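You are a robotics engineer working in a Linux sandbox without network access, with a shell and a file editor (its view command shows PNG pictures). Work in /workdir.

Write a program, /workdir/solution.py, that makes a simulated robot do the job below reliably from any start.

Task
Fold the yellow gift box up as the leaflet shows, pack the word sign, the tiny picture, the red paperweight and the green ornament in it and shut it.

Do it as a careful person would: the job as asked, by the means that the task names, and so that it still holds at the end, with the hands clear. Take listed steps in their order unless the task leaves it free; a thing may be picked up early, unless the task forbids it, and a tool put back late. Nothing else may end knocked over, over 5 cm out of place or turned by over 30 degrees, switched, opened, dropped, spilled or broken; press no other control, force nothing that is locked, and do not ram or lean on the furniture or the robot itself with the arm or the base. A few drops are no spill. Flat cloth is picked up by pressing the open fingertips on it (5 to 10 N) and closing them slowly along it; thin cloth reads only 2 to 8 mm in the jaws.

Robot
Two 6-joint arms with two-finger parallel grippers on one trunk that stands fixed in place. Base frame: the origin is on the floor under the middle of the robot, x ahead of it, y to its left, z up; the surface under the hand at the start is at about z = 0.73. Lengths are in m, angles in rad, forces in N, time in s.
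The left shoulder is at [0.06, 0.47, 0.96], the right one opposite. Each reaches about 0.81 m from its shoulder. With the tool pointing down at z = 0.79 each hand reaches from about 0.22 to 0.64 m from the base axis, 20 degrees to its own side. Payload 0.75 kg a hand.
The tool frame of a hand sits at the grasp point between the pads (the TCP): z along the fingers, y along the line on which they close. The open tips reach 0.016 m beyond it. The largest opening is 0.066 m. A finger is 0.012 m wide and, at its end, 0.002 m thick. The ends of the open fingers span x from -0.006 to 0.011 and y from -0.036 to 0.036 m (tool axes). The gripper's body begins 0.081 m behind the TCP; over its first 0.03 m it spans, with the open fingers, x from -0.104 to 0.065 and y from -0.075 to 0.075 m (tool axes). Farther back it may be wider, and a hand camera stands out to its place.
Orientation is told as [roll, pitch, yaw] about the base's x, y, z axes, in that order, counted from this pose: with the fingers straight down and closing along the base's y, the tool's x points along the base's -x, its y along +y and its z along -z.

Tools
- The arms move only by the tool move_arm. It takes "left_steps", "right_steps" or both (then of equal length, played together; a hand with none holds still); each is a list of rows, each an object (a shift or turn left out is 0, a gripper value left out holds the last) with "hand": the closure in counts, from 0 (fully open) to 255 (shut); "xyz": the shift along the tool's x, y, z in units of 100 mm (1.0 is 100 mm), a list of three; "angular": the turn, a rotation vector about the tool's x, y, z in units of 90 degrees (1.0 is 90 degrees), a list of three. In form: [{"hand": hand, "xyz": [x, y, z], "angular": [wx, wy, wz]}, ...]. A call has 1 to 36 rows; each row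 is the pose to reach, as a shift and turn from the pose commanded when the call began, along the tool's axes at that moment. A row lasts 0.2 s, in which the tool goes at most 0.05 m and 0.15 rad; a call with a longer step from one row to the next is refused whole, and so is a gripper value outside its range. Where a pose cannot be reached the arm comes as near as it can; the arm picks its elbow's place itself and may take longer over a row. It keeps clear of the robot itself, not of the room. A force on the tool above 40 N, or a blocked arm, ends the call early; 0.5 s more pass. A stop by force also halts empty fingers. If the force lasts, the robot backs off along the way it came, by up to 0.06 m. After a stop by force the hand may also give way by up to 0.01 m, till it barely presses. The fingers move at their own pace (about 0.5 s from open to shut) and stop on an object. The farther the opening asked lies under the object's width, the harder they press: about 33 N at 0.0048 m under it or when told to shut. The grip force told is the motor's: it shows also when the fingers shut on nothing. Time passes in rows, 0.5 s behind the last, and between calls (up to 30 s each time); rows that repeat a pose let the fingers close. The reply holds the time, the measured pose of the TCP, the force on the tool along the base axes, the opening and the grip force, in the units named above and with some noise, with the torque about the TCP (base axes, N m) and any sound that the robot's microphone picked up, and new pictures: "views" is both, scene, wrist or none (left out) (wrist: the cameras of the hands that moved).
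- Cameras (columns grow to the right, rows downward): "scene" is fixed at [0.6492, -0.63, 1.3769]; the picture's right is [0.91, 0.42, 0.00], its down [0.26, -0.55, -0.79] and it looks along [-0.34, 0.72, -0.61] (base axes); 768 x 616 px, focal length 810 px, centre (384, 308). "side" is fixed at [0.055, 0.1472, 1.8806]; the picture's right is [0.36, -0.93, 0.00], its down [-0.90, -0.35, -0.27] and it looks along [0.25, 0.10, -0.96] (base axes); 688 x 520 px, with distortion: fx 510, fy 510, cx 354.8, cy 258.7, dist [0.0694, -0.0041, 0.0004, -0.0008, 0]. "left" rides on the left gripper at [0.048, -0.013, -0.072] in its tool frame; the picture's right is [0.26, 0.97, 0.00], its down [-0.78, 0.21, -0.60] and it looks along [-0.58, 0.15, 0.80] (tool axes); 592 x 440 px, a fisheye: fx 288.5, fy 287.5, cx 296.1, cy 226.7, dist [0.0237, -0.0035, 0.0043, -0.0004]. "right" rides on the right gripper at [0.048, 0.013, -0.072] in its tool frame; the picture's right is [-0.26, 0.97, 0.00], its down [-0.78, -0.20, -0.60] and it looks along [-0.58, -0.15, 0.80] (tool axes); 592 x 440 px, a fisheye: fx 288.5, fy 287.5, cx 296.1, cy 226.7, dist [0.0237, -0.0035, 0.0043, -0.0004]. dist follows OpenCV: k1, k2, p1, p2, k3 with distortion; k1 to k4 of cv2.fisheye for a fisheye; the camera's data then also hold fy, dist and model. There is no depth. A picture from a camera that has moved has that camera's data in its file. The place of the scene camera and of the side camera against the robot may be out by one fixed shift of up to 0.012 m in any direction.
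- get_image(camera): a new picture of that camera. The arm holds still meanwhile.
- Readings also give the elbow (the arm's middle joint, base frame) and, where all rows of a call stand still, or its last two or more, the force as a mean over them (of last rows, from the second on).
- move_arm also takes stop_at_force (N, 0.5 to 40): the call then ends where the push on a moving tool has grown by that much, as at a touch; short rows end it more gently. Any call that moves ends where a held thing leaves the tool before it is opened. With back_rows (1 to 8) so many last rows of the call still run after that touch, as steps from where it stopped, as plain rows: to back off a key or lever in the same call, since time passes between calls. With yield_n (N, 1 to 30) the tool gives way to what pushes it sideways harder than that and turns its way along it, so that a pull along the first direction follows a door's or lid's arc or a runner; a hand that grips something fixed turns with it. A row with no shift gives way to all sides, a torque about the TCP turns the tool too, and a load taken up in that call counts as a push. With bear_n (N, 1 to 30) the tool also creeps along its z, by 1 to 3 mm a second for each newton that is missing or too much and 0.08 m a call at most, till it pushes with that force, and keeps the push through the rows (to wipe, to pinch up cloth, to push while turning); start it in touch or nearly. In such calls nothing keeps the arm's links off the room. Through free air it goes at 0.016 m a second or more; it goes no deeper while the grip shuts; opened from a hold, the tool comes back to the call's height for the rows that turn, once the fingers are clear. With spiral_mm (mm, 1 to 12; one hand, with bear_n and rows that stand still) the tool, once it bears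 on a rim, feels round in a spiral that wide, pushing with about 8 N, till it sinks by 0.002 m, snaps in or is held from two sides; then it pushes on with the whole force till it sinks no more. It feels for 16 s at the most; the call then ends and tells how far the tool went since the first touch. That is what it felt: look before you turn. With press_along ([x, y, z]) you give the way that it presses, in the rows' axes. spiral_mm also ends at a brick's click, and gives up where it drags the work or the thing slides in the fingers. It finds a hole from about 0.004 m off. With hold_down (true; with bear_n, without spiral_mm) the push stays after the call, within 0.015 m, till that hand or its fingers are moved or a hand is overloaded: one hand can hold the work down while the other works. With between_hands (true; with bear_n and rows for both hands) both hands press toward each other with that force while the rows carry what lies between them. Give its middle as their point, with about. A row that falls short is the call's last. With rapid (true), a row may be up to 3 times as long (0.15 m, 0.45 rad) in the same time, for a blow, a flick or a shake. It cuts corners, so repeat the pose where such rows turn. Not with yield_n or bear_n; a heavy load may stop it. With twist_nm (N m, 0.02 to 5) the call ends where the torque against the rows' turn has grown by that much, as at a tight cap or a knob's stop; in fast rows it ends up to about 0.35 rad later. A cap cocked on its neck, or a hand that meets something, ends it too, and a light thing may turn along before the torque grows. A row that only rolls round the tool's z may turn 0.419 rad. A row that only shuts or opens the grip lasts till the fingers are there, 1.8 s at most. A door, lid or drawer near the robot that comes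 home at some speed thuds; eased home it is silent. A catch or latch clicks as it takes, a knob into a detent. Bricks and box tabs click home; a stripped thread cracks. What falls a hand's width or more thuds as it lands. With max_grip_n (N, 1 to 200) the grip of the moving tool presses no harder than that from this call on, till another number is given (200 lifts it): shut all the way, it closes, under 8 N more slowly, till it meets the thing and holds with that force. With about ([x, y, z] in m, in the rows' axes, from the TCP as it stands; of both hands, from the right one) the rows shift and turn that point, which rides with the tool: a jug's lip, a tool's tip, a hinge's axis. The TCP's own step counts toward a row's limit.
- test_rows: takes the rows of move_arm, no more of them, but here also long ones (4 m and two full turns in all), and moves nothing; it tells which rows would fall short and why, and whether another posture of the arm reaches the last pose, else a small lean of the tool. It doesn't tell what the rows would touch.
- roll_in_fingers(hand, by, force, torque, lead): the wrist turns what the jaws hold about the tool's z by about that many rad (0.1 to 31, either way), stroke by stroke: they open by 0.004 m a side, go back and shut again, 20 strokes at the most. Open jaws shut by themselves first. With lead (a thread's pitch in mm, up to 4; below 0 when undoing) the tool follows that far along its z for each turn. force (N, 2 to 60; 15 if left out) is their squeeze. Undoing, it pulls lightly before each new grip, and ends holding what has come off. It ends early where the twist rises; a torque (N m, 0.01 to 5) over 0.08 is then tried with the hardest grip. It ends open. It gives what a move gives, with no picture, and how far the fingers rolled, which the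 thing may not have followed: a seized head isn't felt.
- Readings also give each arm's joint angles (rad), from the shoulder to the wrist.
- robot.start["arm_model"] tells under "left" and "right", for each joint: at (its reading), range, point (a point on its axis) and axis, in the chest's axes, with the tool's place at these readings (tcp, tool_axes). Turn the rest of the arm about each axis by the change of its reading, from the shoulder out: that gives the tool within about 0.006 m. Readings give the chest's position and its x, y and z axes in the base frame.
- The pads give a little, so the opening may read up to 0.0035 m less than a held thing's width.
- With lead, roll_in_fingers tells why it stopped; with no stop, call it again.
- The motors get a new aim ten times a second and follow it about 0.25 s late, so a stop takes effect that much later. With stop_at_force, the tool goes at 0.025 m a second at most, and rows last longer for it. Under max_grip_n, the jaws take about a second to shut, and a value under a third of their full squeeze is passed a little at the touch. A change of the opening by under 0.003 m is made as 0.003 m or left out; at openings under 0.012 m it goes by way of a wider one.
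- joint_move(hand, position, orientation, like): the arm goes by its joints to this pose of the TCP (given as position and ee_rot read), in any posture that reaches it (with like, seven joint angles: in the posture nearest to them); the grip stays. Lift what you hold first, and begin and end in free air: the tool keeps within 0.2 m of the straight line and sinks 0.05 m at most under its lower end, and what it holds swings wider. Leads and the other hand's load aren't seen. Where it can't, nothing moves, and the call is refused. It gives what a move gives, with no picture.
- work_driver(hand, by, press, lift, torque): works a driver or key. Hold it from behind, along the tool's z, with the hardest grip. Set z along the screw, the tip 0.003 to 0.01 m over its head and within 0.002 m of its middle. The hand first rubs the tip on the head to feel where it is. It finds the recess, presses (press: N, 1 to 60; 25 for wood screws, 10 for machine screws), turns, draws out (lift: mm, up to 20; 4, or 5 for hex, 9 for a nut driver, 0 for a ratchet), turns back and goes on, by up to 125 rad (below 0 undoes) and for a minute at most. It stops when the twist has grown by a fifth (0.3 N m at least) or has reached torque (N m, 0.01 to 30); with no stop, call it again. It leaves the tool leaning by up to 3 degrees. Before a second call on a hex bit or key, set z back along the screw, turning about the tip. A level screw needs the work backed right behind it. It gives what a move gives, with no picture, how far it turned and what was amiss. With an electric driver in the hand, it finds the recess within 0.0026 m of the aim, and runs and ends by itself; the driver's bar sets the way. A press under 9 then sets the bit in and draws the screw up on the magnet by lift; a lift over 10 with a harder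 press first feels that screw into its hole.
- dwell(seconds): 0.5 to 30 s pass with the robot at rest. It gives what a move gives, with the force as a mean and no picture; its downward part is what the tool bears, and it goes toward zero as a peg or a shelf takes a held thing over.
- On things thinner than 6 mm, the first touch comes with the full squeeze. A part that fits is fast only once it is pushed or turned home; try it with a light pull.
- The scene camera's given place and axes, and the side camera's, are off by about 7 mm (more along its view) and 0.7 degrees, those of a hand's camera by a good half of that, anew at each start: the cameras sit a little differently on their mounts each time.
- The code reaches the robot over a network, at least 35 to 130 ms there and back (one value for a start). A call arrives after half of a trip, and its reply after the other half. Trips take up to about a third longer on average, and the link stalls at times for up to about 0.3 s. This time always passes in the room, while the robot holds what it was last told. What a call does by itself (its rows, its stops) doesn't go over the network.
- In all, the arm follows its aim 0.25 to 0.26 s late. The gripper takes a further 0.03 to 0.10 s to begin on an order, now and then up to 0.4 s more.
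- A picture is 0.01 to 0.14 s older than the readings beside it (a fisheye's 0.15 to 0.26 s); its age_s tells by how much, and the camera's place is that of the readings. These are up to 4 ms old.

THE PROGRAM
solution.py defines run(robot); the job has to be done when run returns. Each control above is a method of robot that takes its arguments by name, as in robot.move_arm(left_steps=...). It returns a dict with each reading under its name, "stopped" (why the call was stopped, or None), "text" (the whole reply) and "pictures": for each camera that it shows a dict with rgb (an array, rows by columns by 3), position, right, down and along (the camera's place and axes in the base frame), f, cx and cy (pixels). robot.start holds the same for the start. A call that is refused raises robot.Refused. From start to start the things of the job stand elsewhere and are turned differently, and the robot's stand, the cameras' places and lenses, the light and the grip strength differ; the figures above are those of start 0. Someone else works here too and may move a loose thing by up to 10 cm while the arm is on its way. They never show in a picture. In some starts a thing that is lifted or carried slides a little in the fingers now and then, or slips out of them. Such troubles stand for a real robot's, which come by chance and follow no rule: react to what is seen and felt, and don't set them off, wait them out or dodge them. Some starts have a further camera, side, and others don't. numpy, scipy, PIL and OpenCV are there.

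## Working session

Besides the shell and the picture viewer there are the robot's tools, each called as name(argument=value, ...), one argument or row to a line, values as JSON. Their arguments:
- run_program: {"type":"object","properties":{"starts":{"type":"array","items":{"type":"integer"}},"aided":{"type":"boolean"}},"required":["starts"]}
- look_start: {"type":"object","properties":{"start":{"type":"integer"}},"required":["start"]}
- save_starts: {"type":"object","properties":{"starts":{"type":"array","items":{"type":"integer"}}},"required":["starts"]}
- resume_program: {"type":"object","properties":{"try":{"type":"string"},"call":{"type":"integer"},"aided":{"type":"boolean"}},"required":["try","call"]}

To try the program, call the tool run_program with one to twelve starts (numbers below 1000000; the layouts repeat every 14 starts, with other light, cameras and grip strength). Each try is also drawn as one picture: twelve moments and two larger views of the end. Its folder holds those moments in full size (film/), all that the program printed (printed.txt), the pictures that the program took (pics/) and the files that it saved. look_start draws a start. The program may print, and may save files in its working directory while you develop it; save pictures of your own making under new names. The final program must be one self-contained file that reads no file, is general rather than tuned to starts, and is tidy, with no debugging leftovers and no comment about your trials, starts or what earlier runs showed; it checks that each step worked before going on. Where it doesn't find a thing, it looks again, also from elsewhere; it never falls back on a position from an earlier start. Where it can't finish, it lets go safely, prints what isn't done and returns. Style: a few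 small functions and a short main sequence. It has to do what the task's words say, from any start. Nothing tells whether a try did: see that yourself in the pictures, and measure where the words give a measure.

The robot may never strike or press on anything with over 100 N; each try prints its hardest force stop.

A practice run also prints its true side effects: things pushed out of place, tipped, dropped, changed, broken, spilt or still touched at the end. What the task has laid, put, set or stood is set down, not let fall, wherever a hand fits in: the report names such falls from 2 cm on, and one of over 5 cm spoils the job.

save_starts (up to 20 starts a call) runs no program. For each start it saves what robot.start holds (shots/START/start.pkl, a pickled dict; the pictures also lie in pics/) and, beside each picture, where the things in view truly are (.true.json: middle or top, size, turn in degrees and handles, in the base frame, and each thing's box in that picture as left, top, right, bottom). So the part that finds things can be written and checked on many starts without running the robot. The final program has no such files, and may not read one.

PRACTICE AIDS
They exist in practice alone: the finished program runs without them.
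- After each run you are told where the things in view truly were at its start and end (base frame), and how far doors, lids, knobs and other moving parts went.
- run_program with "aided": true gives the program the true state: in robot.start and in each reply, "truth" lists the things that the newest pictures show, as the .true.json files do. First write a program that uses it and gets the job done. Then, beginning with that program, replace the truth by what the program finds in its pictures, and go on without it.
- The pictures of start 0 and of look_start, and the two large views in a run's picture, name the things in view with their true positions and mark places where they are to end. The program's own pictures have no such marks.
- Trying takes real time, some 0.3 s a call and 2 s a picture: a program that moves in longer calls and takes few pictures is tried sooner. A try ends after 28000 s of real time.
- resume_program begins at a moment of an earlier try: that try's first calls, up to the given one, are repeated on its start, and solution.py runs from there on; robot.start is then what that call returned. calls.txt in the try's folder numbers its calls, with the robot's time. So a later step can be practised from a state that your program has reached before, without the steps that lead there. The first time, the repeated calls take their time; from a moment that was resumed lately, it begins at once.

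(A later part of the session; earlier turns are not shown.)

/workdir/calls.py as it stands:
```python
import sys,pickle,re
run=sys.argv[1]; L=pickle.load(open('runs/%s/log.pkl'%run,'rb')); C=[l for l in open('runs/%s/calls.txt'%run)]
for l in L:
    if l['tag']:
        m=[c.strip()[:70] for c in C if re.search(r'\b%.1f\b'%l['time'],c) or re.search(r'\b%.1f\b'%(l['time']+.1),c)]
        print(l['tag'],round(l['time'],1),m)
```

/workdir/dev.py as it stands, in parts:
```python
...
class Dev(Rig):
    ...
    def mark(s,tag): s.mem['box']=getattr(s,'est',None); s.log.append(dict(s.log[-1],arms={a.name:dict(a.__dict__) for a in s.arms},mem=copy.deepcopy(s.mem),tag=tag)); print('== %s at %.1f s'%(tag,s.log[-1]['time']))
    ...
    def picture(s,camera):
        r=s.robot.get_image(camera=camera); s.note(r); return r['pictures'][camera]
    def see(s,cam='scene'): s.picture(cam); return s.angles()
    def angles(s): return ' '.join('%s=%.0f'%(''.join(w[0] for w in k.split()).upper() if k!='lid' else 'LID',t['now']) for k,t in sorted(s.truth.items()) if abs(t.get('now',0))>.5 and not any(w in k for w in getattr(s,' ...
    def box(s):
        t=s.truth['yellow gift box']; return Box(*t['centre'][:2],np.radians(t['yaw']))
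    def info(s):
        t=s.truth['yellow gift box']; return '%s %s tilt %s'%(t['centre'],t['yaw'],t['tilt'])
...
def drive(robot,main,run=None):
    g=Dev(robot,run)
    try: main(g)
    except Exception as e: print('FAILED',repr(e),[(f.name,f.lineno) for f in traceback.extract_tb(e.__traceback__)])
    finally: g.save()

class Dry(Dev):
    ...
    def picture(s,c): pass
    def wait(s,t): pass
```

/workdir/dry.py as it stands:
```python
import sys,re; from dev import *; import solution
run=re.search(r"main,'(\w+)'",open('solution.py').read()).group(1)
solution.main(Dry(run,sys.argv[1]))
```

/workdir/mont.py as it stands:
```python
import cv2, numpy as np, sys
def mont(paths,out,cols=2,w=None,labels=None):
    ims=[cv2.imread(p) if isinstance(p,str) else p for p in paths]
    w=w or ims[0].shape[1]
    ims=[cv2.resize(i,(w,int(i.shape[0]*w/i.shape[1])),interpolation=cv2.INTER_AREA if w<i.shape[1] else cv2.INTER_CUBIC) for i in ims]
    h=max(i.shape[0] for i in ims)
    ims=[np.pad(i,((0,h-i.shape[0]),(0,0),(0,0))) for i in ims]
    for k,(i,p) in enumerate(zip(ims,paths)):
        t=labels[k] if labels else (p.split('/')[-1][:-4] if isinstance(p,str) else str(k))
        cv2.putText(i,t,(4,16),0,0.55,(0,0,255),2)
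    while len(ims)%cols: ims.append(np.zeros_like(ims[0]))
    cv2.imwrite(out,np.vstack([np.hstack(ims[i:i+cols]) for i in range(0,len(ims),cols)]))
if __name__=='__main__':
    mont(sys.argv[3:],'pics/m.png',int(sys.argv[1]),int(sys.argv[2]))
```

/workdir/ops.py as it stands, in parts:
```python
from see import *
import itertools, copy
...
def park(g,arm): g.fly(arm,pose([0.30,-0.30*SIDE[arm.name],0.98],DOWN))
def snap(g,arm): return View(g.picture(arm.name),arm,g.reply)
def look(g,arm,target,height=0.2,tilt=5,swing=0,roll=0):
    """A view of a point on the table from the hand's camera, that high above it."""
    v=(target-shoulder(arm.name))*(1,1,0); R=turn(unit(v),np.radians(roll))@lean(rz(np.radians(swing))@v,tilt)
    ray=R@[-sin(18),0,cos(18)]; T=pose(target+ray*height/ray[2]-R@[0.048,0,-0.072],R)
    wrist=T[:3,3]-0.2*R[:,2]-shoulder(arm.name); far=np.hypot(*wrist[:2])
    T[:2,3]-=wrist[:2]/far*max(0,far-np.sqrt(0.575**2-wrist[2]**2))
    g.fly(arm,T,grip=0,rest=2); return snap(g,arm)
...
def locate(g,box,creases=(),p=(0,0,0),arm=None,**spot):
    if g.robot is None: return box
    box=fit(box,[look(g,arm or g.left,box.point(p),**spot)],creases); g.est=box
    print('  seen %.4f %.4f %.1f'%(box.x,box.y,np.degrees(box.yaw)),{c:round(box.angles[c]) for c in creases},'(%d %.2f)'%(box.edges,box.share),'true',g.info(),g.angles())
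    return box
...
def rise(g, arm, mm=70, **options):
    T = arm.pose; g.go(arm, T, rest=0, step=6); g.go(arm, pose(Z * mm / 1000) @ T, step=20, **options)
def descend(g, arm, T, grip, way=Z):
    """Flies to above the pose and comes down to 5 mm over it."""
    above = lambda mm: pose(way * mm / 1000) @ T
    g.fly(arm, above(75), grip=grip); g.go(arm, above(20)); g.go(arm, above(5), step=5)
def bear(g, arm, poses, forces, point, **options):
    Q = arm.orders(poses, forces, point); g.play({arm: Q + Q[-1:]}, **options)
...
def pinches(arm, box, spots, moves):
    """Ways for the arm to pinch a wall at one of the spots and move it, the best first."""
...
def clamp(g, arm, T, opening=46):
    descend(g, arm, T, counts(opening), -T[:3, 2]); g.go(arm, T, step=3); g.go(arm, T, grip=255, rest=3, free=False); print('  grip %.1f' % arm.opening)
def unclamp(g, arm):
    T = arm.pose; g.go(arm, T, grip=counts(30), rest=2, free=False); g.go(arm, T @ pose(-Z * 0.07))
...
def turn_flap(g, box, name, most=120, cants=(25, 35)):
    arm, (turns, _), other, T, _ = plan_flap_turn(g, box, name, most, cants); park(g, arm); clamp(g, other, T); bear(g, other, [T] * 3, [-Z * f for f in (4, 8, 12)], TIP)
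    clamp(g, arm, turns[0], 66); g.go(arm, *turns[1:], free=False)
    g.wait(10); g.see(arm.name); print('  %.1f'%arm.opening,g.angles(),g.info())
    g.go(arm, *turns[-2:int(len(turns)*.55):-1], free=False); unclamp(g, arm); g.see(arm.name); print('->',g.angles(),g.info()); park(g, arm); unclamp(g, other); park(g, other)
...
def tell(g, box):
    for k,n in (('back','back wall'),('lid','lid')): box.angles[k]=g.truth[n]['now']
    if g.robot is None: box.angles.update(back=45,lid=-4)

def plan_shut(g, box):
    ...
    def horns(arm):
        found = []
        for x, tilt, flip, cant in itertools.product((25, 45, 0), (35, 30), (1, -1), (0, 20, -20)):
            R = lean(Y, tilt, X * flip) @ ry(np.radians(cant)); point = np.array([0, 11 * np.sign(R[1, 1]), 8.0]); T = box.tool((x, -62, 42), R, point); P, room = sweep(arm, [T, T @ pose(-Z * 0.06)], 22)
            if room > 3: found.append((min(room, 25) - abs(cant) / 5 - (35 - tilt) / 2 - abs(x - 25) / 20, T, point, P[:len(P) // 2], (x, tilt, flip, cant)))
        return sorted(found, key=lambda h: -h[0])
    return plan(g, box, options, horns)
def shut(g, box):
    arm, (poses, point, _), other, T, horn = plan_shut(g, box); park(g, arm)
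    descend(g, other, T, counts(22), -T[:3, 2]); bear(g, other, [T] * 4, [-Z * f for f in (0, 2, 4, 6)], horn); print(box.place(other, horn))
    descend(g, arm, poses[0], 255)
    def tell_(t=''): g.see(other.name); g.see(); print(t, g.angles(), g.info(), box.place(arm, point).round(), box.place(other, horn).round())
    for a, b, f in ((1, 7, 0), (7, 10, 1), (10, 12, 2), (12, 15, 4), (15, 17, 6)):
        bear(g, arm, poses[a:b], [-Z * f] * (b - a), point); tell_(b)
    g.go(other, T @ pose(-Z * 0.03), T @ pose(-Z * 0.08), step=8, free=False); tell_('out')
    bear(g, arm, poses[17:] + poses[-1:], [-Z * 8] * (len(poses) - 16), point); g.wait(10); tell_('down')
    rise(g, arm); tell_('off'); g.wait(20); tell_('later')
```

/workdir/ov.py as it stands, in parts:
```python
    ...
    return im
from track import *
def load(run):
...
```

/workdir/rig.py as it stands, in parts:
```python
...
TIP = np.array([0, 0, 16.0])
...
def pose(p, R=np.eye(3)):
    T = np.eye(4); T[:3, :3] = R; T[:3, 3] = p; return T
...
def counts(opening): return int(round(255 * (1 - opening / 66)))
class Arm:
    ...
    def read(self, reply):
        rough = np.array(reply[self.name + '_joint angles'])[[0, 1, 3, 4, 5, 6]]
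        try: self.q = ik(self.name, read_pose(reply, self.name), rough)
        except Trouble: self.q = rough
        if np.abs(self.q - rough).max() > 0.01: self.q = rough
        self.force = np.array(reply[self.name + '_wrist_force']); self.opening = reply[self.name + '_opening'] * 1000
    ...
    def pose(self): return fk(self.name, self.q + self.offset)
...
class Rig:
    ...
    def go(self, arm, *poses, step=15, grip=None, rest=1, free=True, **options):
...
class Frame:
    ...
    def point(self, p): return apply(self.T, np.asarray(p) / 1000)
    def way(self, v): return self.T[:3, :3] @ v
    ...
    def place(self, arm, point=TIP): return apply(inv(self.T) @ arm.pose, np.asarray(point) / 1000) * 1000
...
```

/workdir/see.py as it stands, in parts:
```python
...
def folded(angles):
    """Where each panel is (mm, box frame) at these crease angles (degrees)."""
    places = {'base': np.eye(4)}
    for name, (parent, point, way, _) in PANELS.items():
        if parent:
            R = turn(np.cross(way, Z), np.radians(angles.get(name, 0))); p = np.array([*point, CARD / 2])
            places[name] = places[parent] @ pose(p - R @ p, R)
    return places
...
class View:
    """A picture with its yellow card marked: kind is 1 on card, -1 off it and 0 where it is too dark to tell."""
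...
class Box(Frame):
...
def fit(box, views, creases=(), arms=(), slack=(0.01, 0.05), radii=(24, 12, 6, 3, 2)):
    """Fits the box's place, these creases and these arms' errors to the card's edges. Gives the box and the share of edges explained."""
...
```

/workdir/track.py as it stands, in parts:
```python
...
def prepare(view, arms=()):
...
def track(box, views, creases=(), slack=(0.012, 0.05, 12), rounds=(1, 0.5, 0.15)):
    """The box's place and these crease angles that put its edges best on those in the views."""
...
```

View /workdir/pics/m.png

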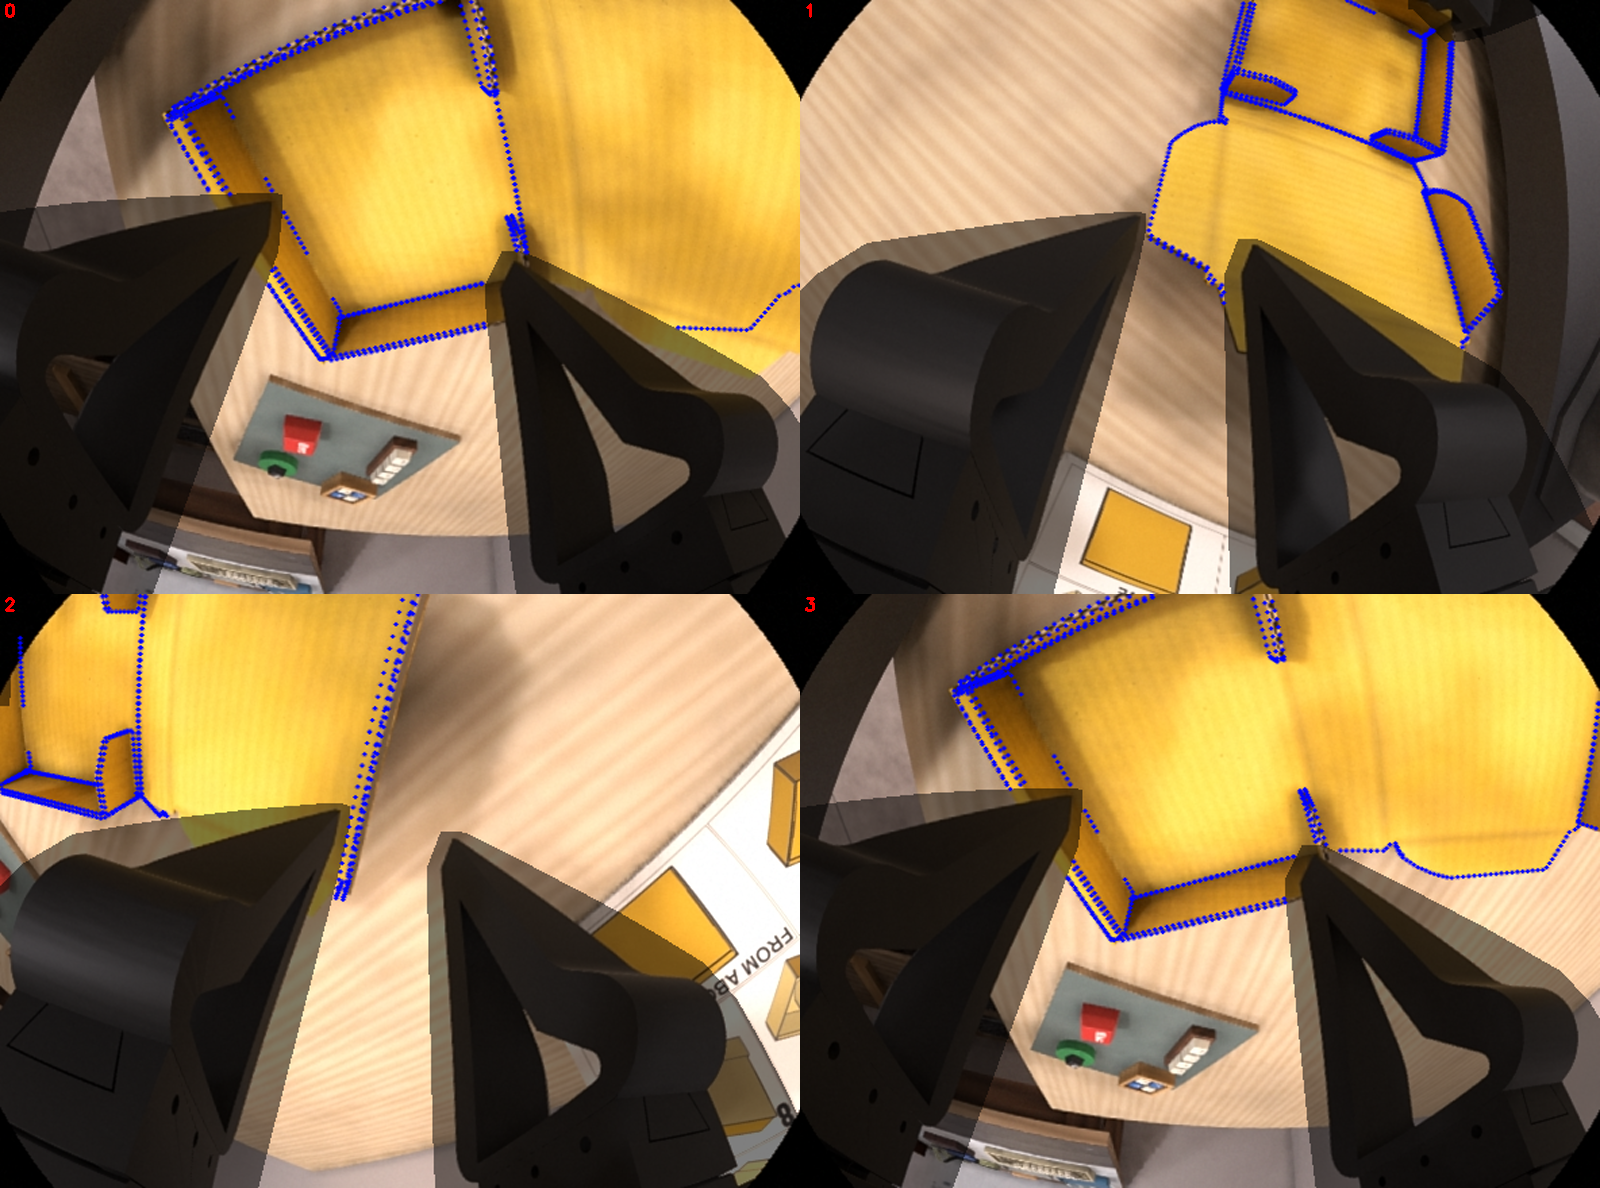

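```bash
cd /workdir && python3 - <<'E'
s=open('ops.py').read()
s=s.replace("from see import *","from track import *")
s=s.replace("def snap(g,arm): return View(g.picture(arm.name),arm,g.reply)","def snap(g,arm): v=View(g.picture(arm.name),arm,g.reply); prepare(v,g.arms); return v")
s=s.replace("box=fit(box,[look(g,arm or g.left,box.point(p),**spot)],creases); g.est=box","view=look(g,arm or g.left,box.point(p),**spot); box=track(box,[view],creases)\n    if creases: box=max([track(Box(box.x,box.y,box.yaw,{**box.angles,creases[0]:box.angles[creases[0]]+d}),[view],creases,(.002,.01,12)) for d in (0,-15,15)],key=lambda b:b.share)\n    g.est=box")
s=s.replace("    clamp(g, arm, turns[0], 66);","""    new = locate(g, box, ['back', 'lid'], (0, 120, 60), height=.22); M = lambda b: b.T @ np.diag([1e-3, 1e-3, 1e-3, 1]) @ folded(b.angles)['lid']; turns = [M(new) @ inv(M(box)) @ T for T in turns]
    clamp(g, arm, turns[0], 66);""")
i=s.index('def shut(g, box)')
s=s[:i]+'''def shut(g, box):
    arm, (poses, point, _), other, T, horn = plan_shut(g, box); park(g, arm)
    H = [h for h in pinches(other, box, [(('side', 1), (108, -40))], [np.eye(4)]) if h[4][2] == 0 and box.way(Y) @ h[1][:3, 2] > .5][0]; print(H[4])
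    clamp(g, other, H[1]); bear(g, other, [H[1]] * 3, [-Z * f for f in (4, 8, 12)], TIP)
    descend(g, arm, poses[0], 255)
    def tell_(t=''): g.see(other.name); g.see(); print(t, g.angles(), g.info(), box.place(arm, point).round(), box.place(other, horn).round())
    bear(g, arm, poses[1:10], [Z * 0] * 9, point); tell_('up'); g.wait(10); unclamp(g, other); tell_('free'); g.mark('half')
    descend(g, other, T, counts(22), -T[:3, 2]); bear(g, other, [T] * 4, [-Z * f for f in (0, 1, 2, 3)], horn); tell_('horn')
    for a, b, f in ((10, 12, 2), (12, 15, 4), (15, 17, 6)):
        bear(g, arm, poses[a:b], [-Z * f] * (b - a), point); tell_(b)
    g.go(other, T @ pose(-Z * 0.03), T @ pose(-Z * 0.08), step=8, free=False); tell_('out')
    bear(g, arm, poses[17:] + poses[-1:], [-Z * 8] * (len(poses) - 16), point); g.wait(10); tell_('down')
    rise(g, arm); tell_('off'); g.wait(20); tell_('later')
'''
s=s.replace("for x, tilt, flip, cant in itertools.product((25, 45, 0), (35, 30), (1, -1), (0, 20, -20)):","for x, tilt, flip, cant in itertools.product((25, 45, 0), (35, 30, 42), (1, -1), (0, 20, -20)):").replace("- (35 - tilt) / 2 -","- abs(38 - tilt) / 2 -")
open('ops.py','w').write(s)
E
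cat > solution.py <<'E'
import sys; sys.path.insert(0,'/workdir')
from dev import *; from ops import *
def run(robot): drive(robot,main,'051_start1')
def main(g):
    g.hide=['front','top','inner','ear']; box=g.est; tell(g,box); box.angles['wing',-1]=82; box=locate(g,box); park(g,g.left)
    turn_flap(g,box,('wing',1),150,(30,25,20)); g.see(); box=g.est; tell(g,box); box.angles['wing',1]=85
    g.mark('wings')
    turn_flap(g,box,'tuck',125); g.see(); box=g.est; tell(g,box); box.angles['tuck']=72; box=locate(g,box,['back','lid'],(0,120,60),height=.22); park(g,g.left); g.mark('flaps')
    shut(g,box)
E
python3 dry.py wings | cut -c1-100 | grep -E 'plan|shift|!!|Trouble|Error|side'
```

```text
  plan 18 left (20, 1, 0) hold ('front', (30, -92), 0, 1, -20)
  plan 17 left (0, -1, 30) hold ('front', (30, -92), 0, 1, -20)
  plan 27 left (-35, 30, 0, 0) hold (45, 35, 1, 0)
(('side', 1), (108, -40), 0, 1, -35)
```

resume_program(
  try="runs/051_start1",
  call=475,
  aided=true,
)

```text
start 1: the program ran to its end; ended at 1476 s after 87 calls; force stops 1, the hardest at 46 N; side effects: gift box front is still touched; gift box lid is still touched; picture: runs/054_start1/film.png
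truly, at the start (base frame, m): yellow gift box middle [0.292, 0.093, 0.731], turned -47.0 degrees; word sign middle [0.559, -0.056, 0.75], turned -60.0 degrees; yellow gift box inside top [0.293, 0.094, 0.733], turned -47.0 degrees; tiny picture middle [0.596, -0.151, 0.748], turned -74.0 degrees; red paperweight middle [0.466, -0.092, 0.751], turned -52.0 degrees; green ornament middle [0.504, -0.179, 0.75], turned -86.0 degrees; yellow gift box back wall middle [0.358, 0.154, 0.731], turned to -0.0 degrees (shut 90.0, open 0.0); yellow gift box right back ear middle [0.429, 0.076, 0.731], turned to 0.0 degrees (shut 90.0, open 0.0); yellow gift box right side middle [0.363, 0.015, 0.731], turned to 0.0 degrees (shut 90.0, open 0.0); yellow gift box left back ear middle [0.287, 0.231, 0.731], turned to 0.0 degrees (shut 90.0, open 0.0); yellow gift box lid middle [0.421, 0.211, 0.731], turned to -0.0 degrees (shut 90.0, open 0.0); yellow gift box left side middle [0.221, 0.17, 0.731], turned to 0.0 degrees (shut 90.0, open 0.0); yellow gift box right front ear middle [0.296, -0.046, 0.731], turned to 0.0 degrees (shut 90.0, open 0.0); yellow gift box front wall middle [0.225, 0.032, 0.731], turned to -0.0 degrees (shut 90.0, open 0.0); yellow gift box right lid wing middle [0.488, 0.143, 0.731], turned to 0.0 degrees (shut 90.0, open 0.0); yellow gift box left lid wing middle [0.358, 0.283, 0.731], turned to 0.0 degrees (shut 90.0, open 0.0)
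truly, at the end (base frame, m): yellow gift box middle [0.32, 0.109, 0.732], turned 14.0 degrees; word sign middle [0.559, -0.056, 0.75], turned -60.0 degrees; yellow gift box inside top [0.319, 0.111, 0.733], turned 14.0 degrees; tiny picture middle [0.596, -0.151, 0.748], turned -74.0 degrees; red paperweight middle [0.466, -0.092, 0.751], turned -52.0 degrees; green ornament middle [0.504, -0.179, 0.75], turned -86.0 degrees; yellow gift box front wall middle [0.337, 0.041, 0.751], turned to 89.4 degrees (shut 90.0, open 0.0); yellow gift box wall top middle [0.336, 0.044, 0.771], turned to 77.8 degrees (shut 90.0, open 0.0); yellow gift box inner wall middle [0.335, 0.047, 0.753], turned to 100.9 degrees (shut 90.0, open 0.0); yellow gift box lid flap middle [0.329, 0.07, 0.852], turned to 72.6 degrees (shut 90.0, open 0.0); yellow gift box lid middle [0.315, 0.13, 0.815], turned to 45.8 degrees (shut 90.0, open 0.0); yellow gift box left lid wing middle [0.237, 0.099, 0.807], turned to 82.7 degrees (shut 90.0, open 0.0); yellow gift box left front ear middle [0.276, 0.029, 0.751], turned to 89.5 degrees (shut 90.0, open 0.0); yellow gift box left side middle [0.237, 0.089, 0.752], turned to 89.3 degrees (shut 90.0, open 0.0); yellow gift box right side middle [0.404, 0.13, 0.751], turned to 87.6 degrees (shut 90.0, open 0.0); yellow gift box right lid wing middle [0.401, 0.139, 0.807], turned to 69.5 degrees (shut 90.0, open 0.0)
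truly, parts that move: yellow gift box back wall turns from 90 (shut) to 0 (open) degrees: -0 at the start, -0 to 45 on the way, 22.3 at the end; yellow gift box right back ear turns from 90 (shut) to 0 (open) degrees: 0 at the start, 0 to 96.6 on the way, 96.6 at the end; yellow gift box right side turns from 90 (shut) to 0 (open) degrees: 0 at the start, 0 to 91.8 on the way, 87.6 at the end; yellow gift box left back ear turns from 90 (shut) to 0 (open) degrees: 0 at the start, 0 to 91.9 on the way, 91.9 at the end; yellow gift box lid turns from 90 (shut) to 0 (open) degrees: -0 at the start, -5.5 to 47 on the way, 45.8 at the end; yellow gift box left side turns from 90 (shut) to 0 (open) degrees: 0 at the start, 0 to 89.8 on the way, 89.3 at the end; yellow gift box right front ear turns from 90 (shut) to 0 (open) degrees: 0 at the start, 0 to 89.5 on the way, 89.5 at the end; yellow gift box front wall turns from 90 (shut) to 0 (open) degrees: -0 at the start, -0 to 90.9 on the way, 89.4 at the end
restored 488 1261.1 1261.2 wings
  seen 0.3295 0.1304 -17.6 {} (580 0.76) true [0.325, 0.124, 0.731] -19.0 tilt 0 BW=45 LLW=82 LS=90 LID=-4 LF=-1 RS=92
  plan 20 left (20, 1, 0) hold ('front', (30, -92), 0, 1, -20)
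  grip 8.7
  seen 0.3290 0.1284 -17.7 {'back': 42, 'lid': -3} (833 0.76) true [0.325, 0.124, 0.731] -19.0 tilt 0 BW=45 LLW=82 LS=90 LID=-4 LF=-1 RS=92
  grip 2.0
  2.6 BW=45 LLW=82 LS=89 LID=-6 LF=-12 RLW=140 RS=92 [0.326, 0.124, 0.731] -19.0 tilt 0
-> BW=45 LLW=82 LS=89 LID=-4 LF=-1 RLW=83 RS=92 [0.326, 0.124, 0.731] -19.0 tilt 0
== wings at 1346.2 s
  plan 21 left (0, -1, 30) hold ('front', (30, -92), 0, 1, -20)
  grip 8.7
  seen 0.3285 0.1250 -17.1 {'back': 39, 'lid': 0} (903 0.76) true [0.324, 0.12, 0.731] -19.0 tilt 0 BW=42 LLW=82 LS=89 LID=-4 LF=-1 RLW=83 RS=92
  grip 2.0
  2.0 BW=13 LLW=82 LS=89 LID=-3 LF=123 RLW=83 RS=92 [0.325, 0.119, 0.731] -19.0 tilt 0
-> BW=13 LLW=82 LS=89 LID=-4 LF=73 RLW=83 RS=92 [0.324, 0.119, 0.731] -19.0 tilt 0
  seen 0.3280 0.1244 -17.3 {'back': 21, 'lid': -6} (1012 0.79) true [0.324, 0.119, 0.731] -19.0 tilt 0 BW=19 LLW=82 LS=89 LID=-4 LF=73 RLW=83 RS=92
== flaps at 1417.2 s
  plan 27 left (-35, 30, 0, 0) hold (45, 35, 1, 0)
(('side', 1), (108, -40), 0, 1, -35)
  grip 0.0
up BW=22 LLW=83 LS=90 LID=46 LF=73 RLW=80 RS=90 [0.326, 0.13, 0.734] -12.0 tilt 3 [-36.  -7. 123.] [ 78. -36.  48.]
free BW=22 LLW=82 LS=90 LID=39 LF=73 RLW=77 RS=90 [0.322, 0.104, 0.731] -11.0 tilt 0 [-34.  -8. 120.] [ 74. -86.  82.]
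== half at 1463.2 s
horn BW=22 LLW=82 LS=90 LID=42 LF=73 RLW=77 RS=90 [0.32, 0.121, 0.733] 5.0 tilt 1 [-33.  -9. 120.] [ 45. -67.  32.]
12 BW=22 LLW=84 LS=89 LID=47 LF=73 RLW=71 RS=88 [0.319, 0.114, 0.732] 10.0 tilt 0 [-28. -22. 109.] [ 51. -68.  32.]
   >> 1476s stopped in row 2 (left hand): the force on the tool passed its limit at 46 N (the readings are from after the stop); the commanded pose is now the measured one
FAILED Trouble('the arm was stopped by force') [('drive', 57), ('main', 9), ('shut', 316), ('bear', 44), ('play', 44), ('send', 45), ('play', 122)]
```

```bash
cd /workdir && python3 calls.py 054_start1 | tail -3; python3 mont.py 3 520 $(ls runs/054_start1/pics/*.png | tail -8) runs/054_start1/film/11*
```

```text
wings 1346.2 ['504 1346.2 s move_arm', '505 1346.3 s get_image']
flaps 1417.2 ['534 1417.2 s move_arm']
half 1463.2 ['550 1463.2 s move_arm', '551 1463.3 s get_image']
```

View /workdir/pics/m.png

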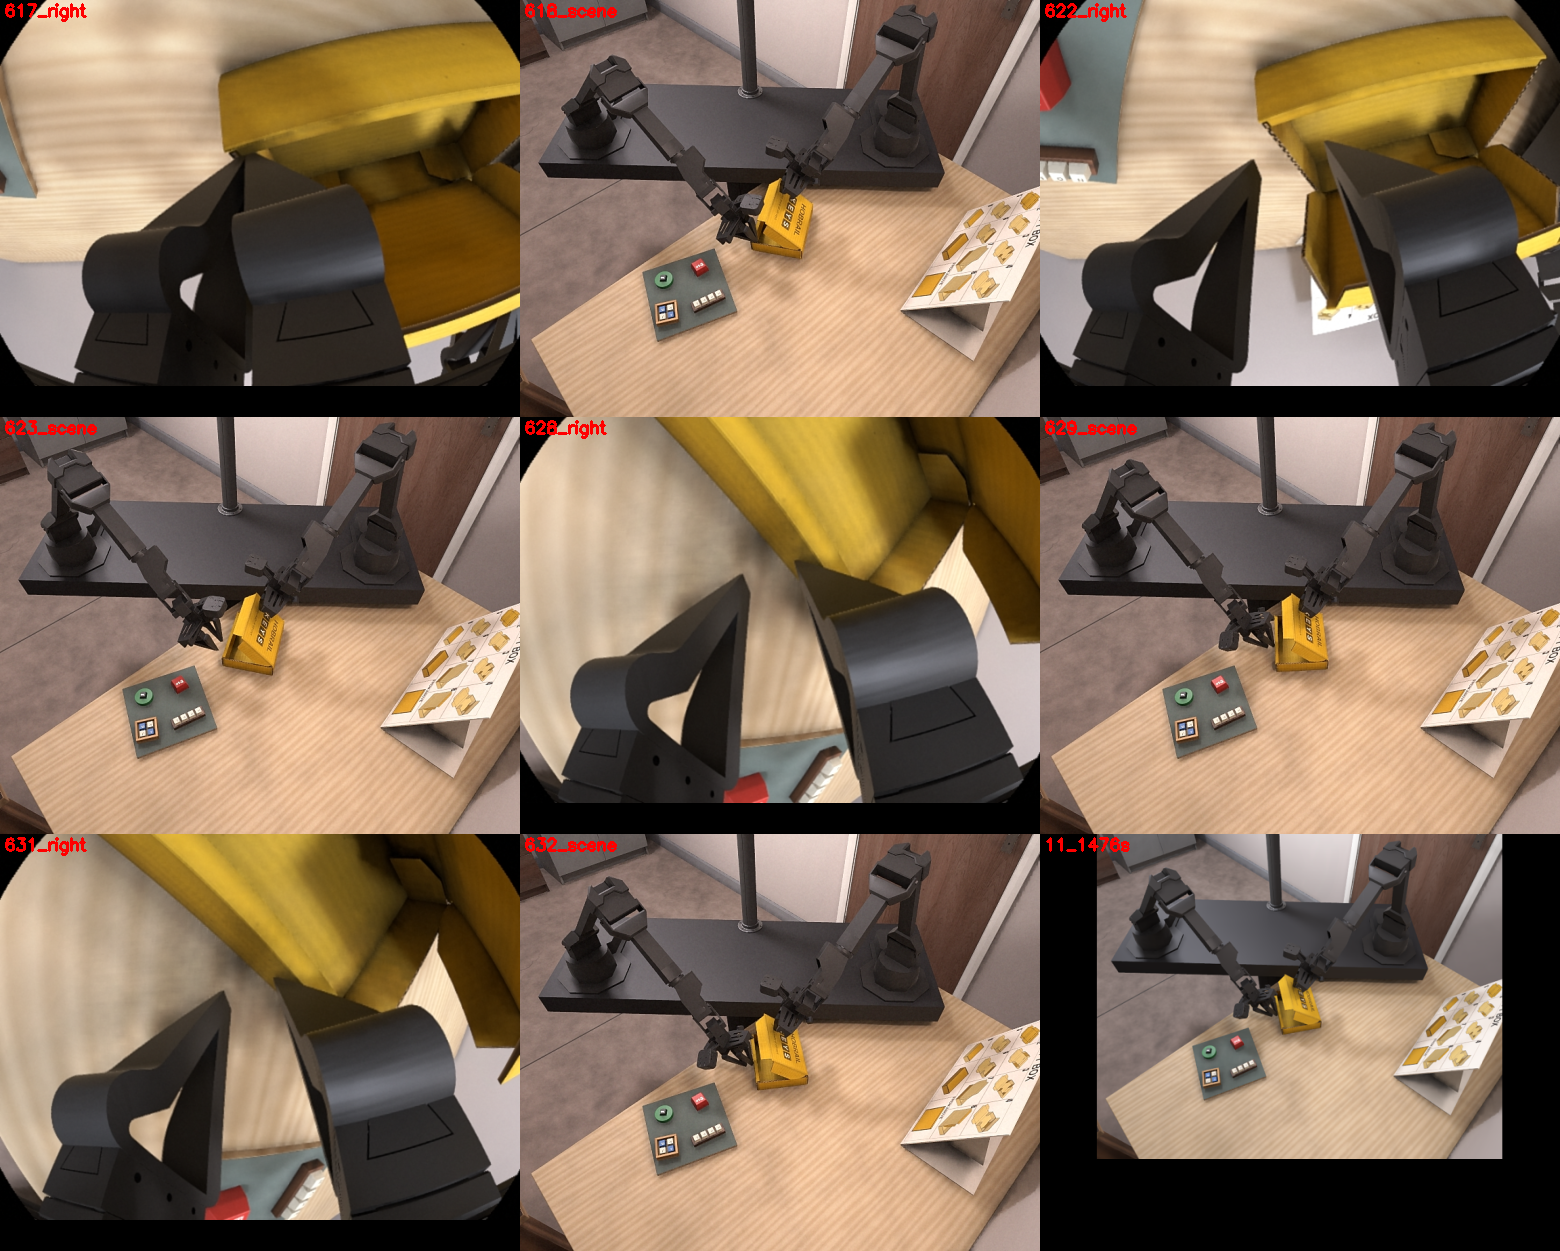

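```bash
cd /workdir && ls && wc -l *.py
```

```text
__pycache__
agg.py
an1.py
an2.py
an3.py
an4.py
an5.py
an6.py
an7.py
an8.py
an9.py
cal5.pkl
calls.py
core.py
dev.py
dry.py
fit0.py
fit1.py
fit2.py
geo.py
lay.py
lib.py
mont.py
off.py
ops.py
ov.py
pics
plot.py
rig.py
runs
scan.py
see.py
shots
solution.py
start0
t1.py
t2.py
track.py
    19 agg.py
    22 an1.py
     7 an2.py
    21 an3.py
    16 an4.py
    11 an5.py
    11 an6.py
    11 an7.py
    27 an8.py
    16 an9.py
     6 calls.py
   140 core.py
    72 dev.py
     3 dry.py
    46 fit0.py
    41 fit1.py
    26 fit2.py
    28 geo.py
    21 lay.py
    75 lib.py
    14 mont.py
    12 off.py
   319 ops.py
    34 ov.py
    13 plot.py
   178 rig.py
    15 scan.py
   137 see.py
     9 solution.py
     6 t1.py
    11 t2.py
    68 track.py
  1435 total
```

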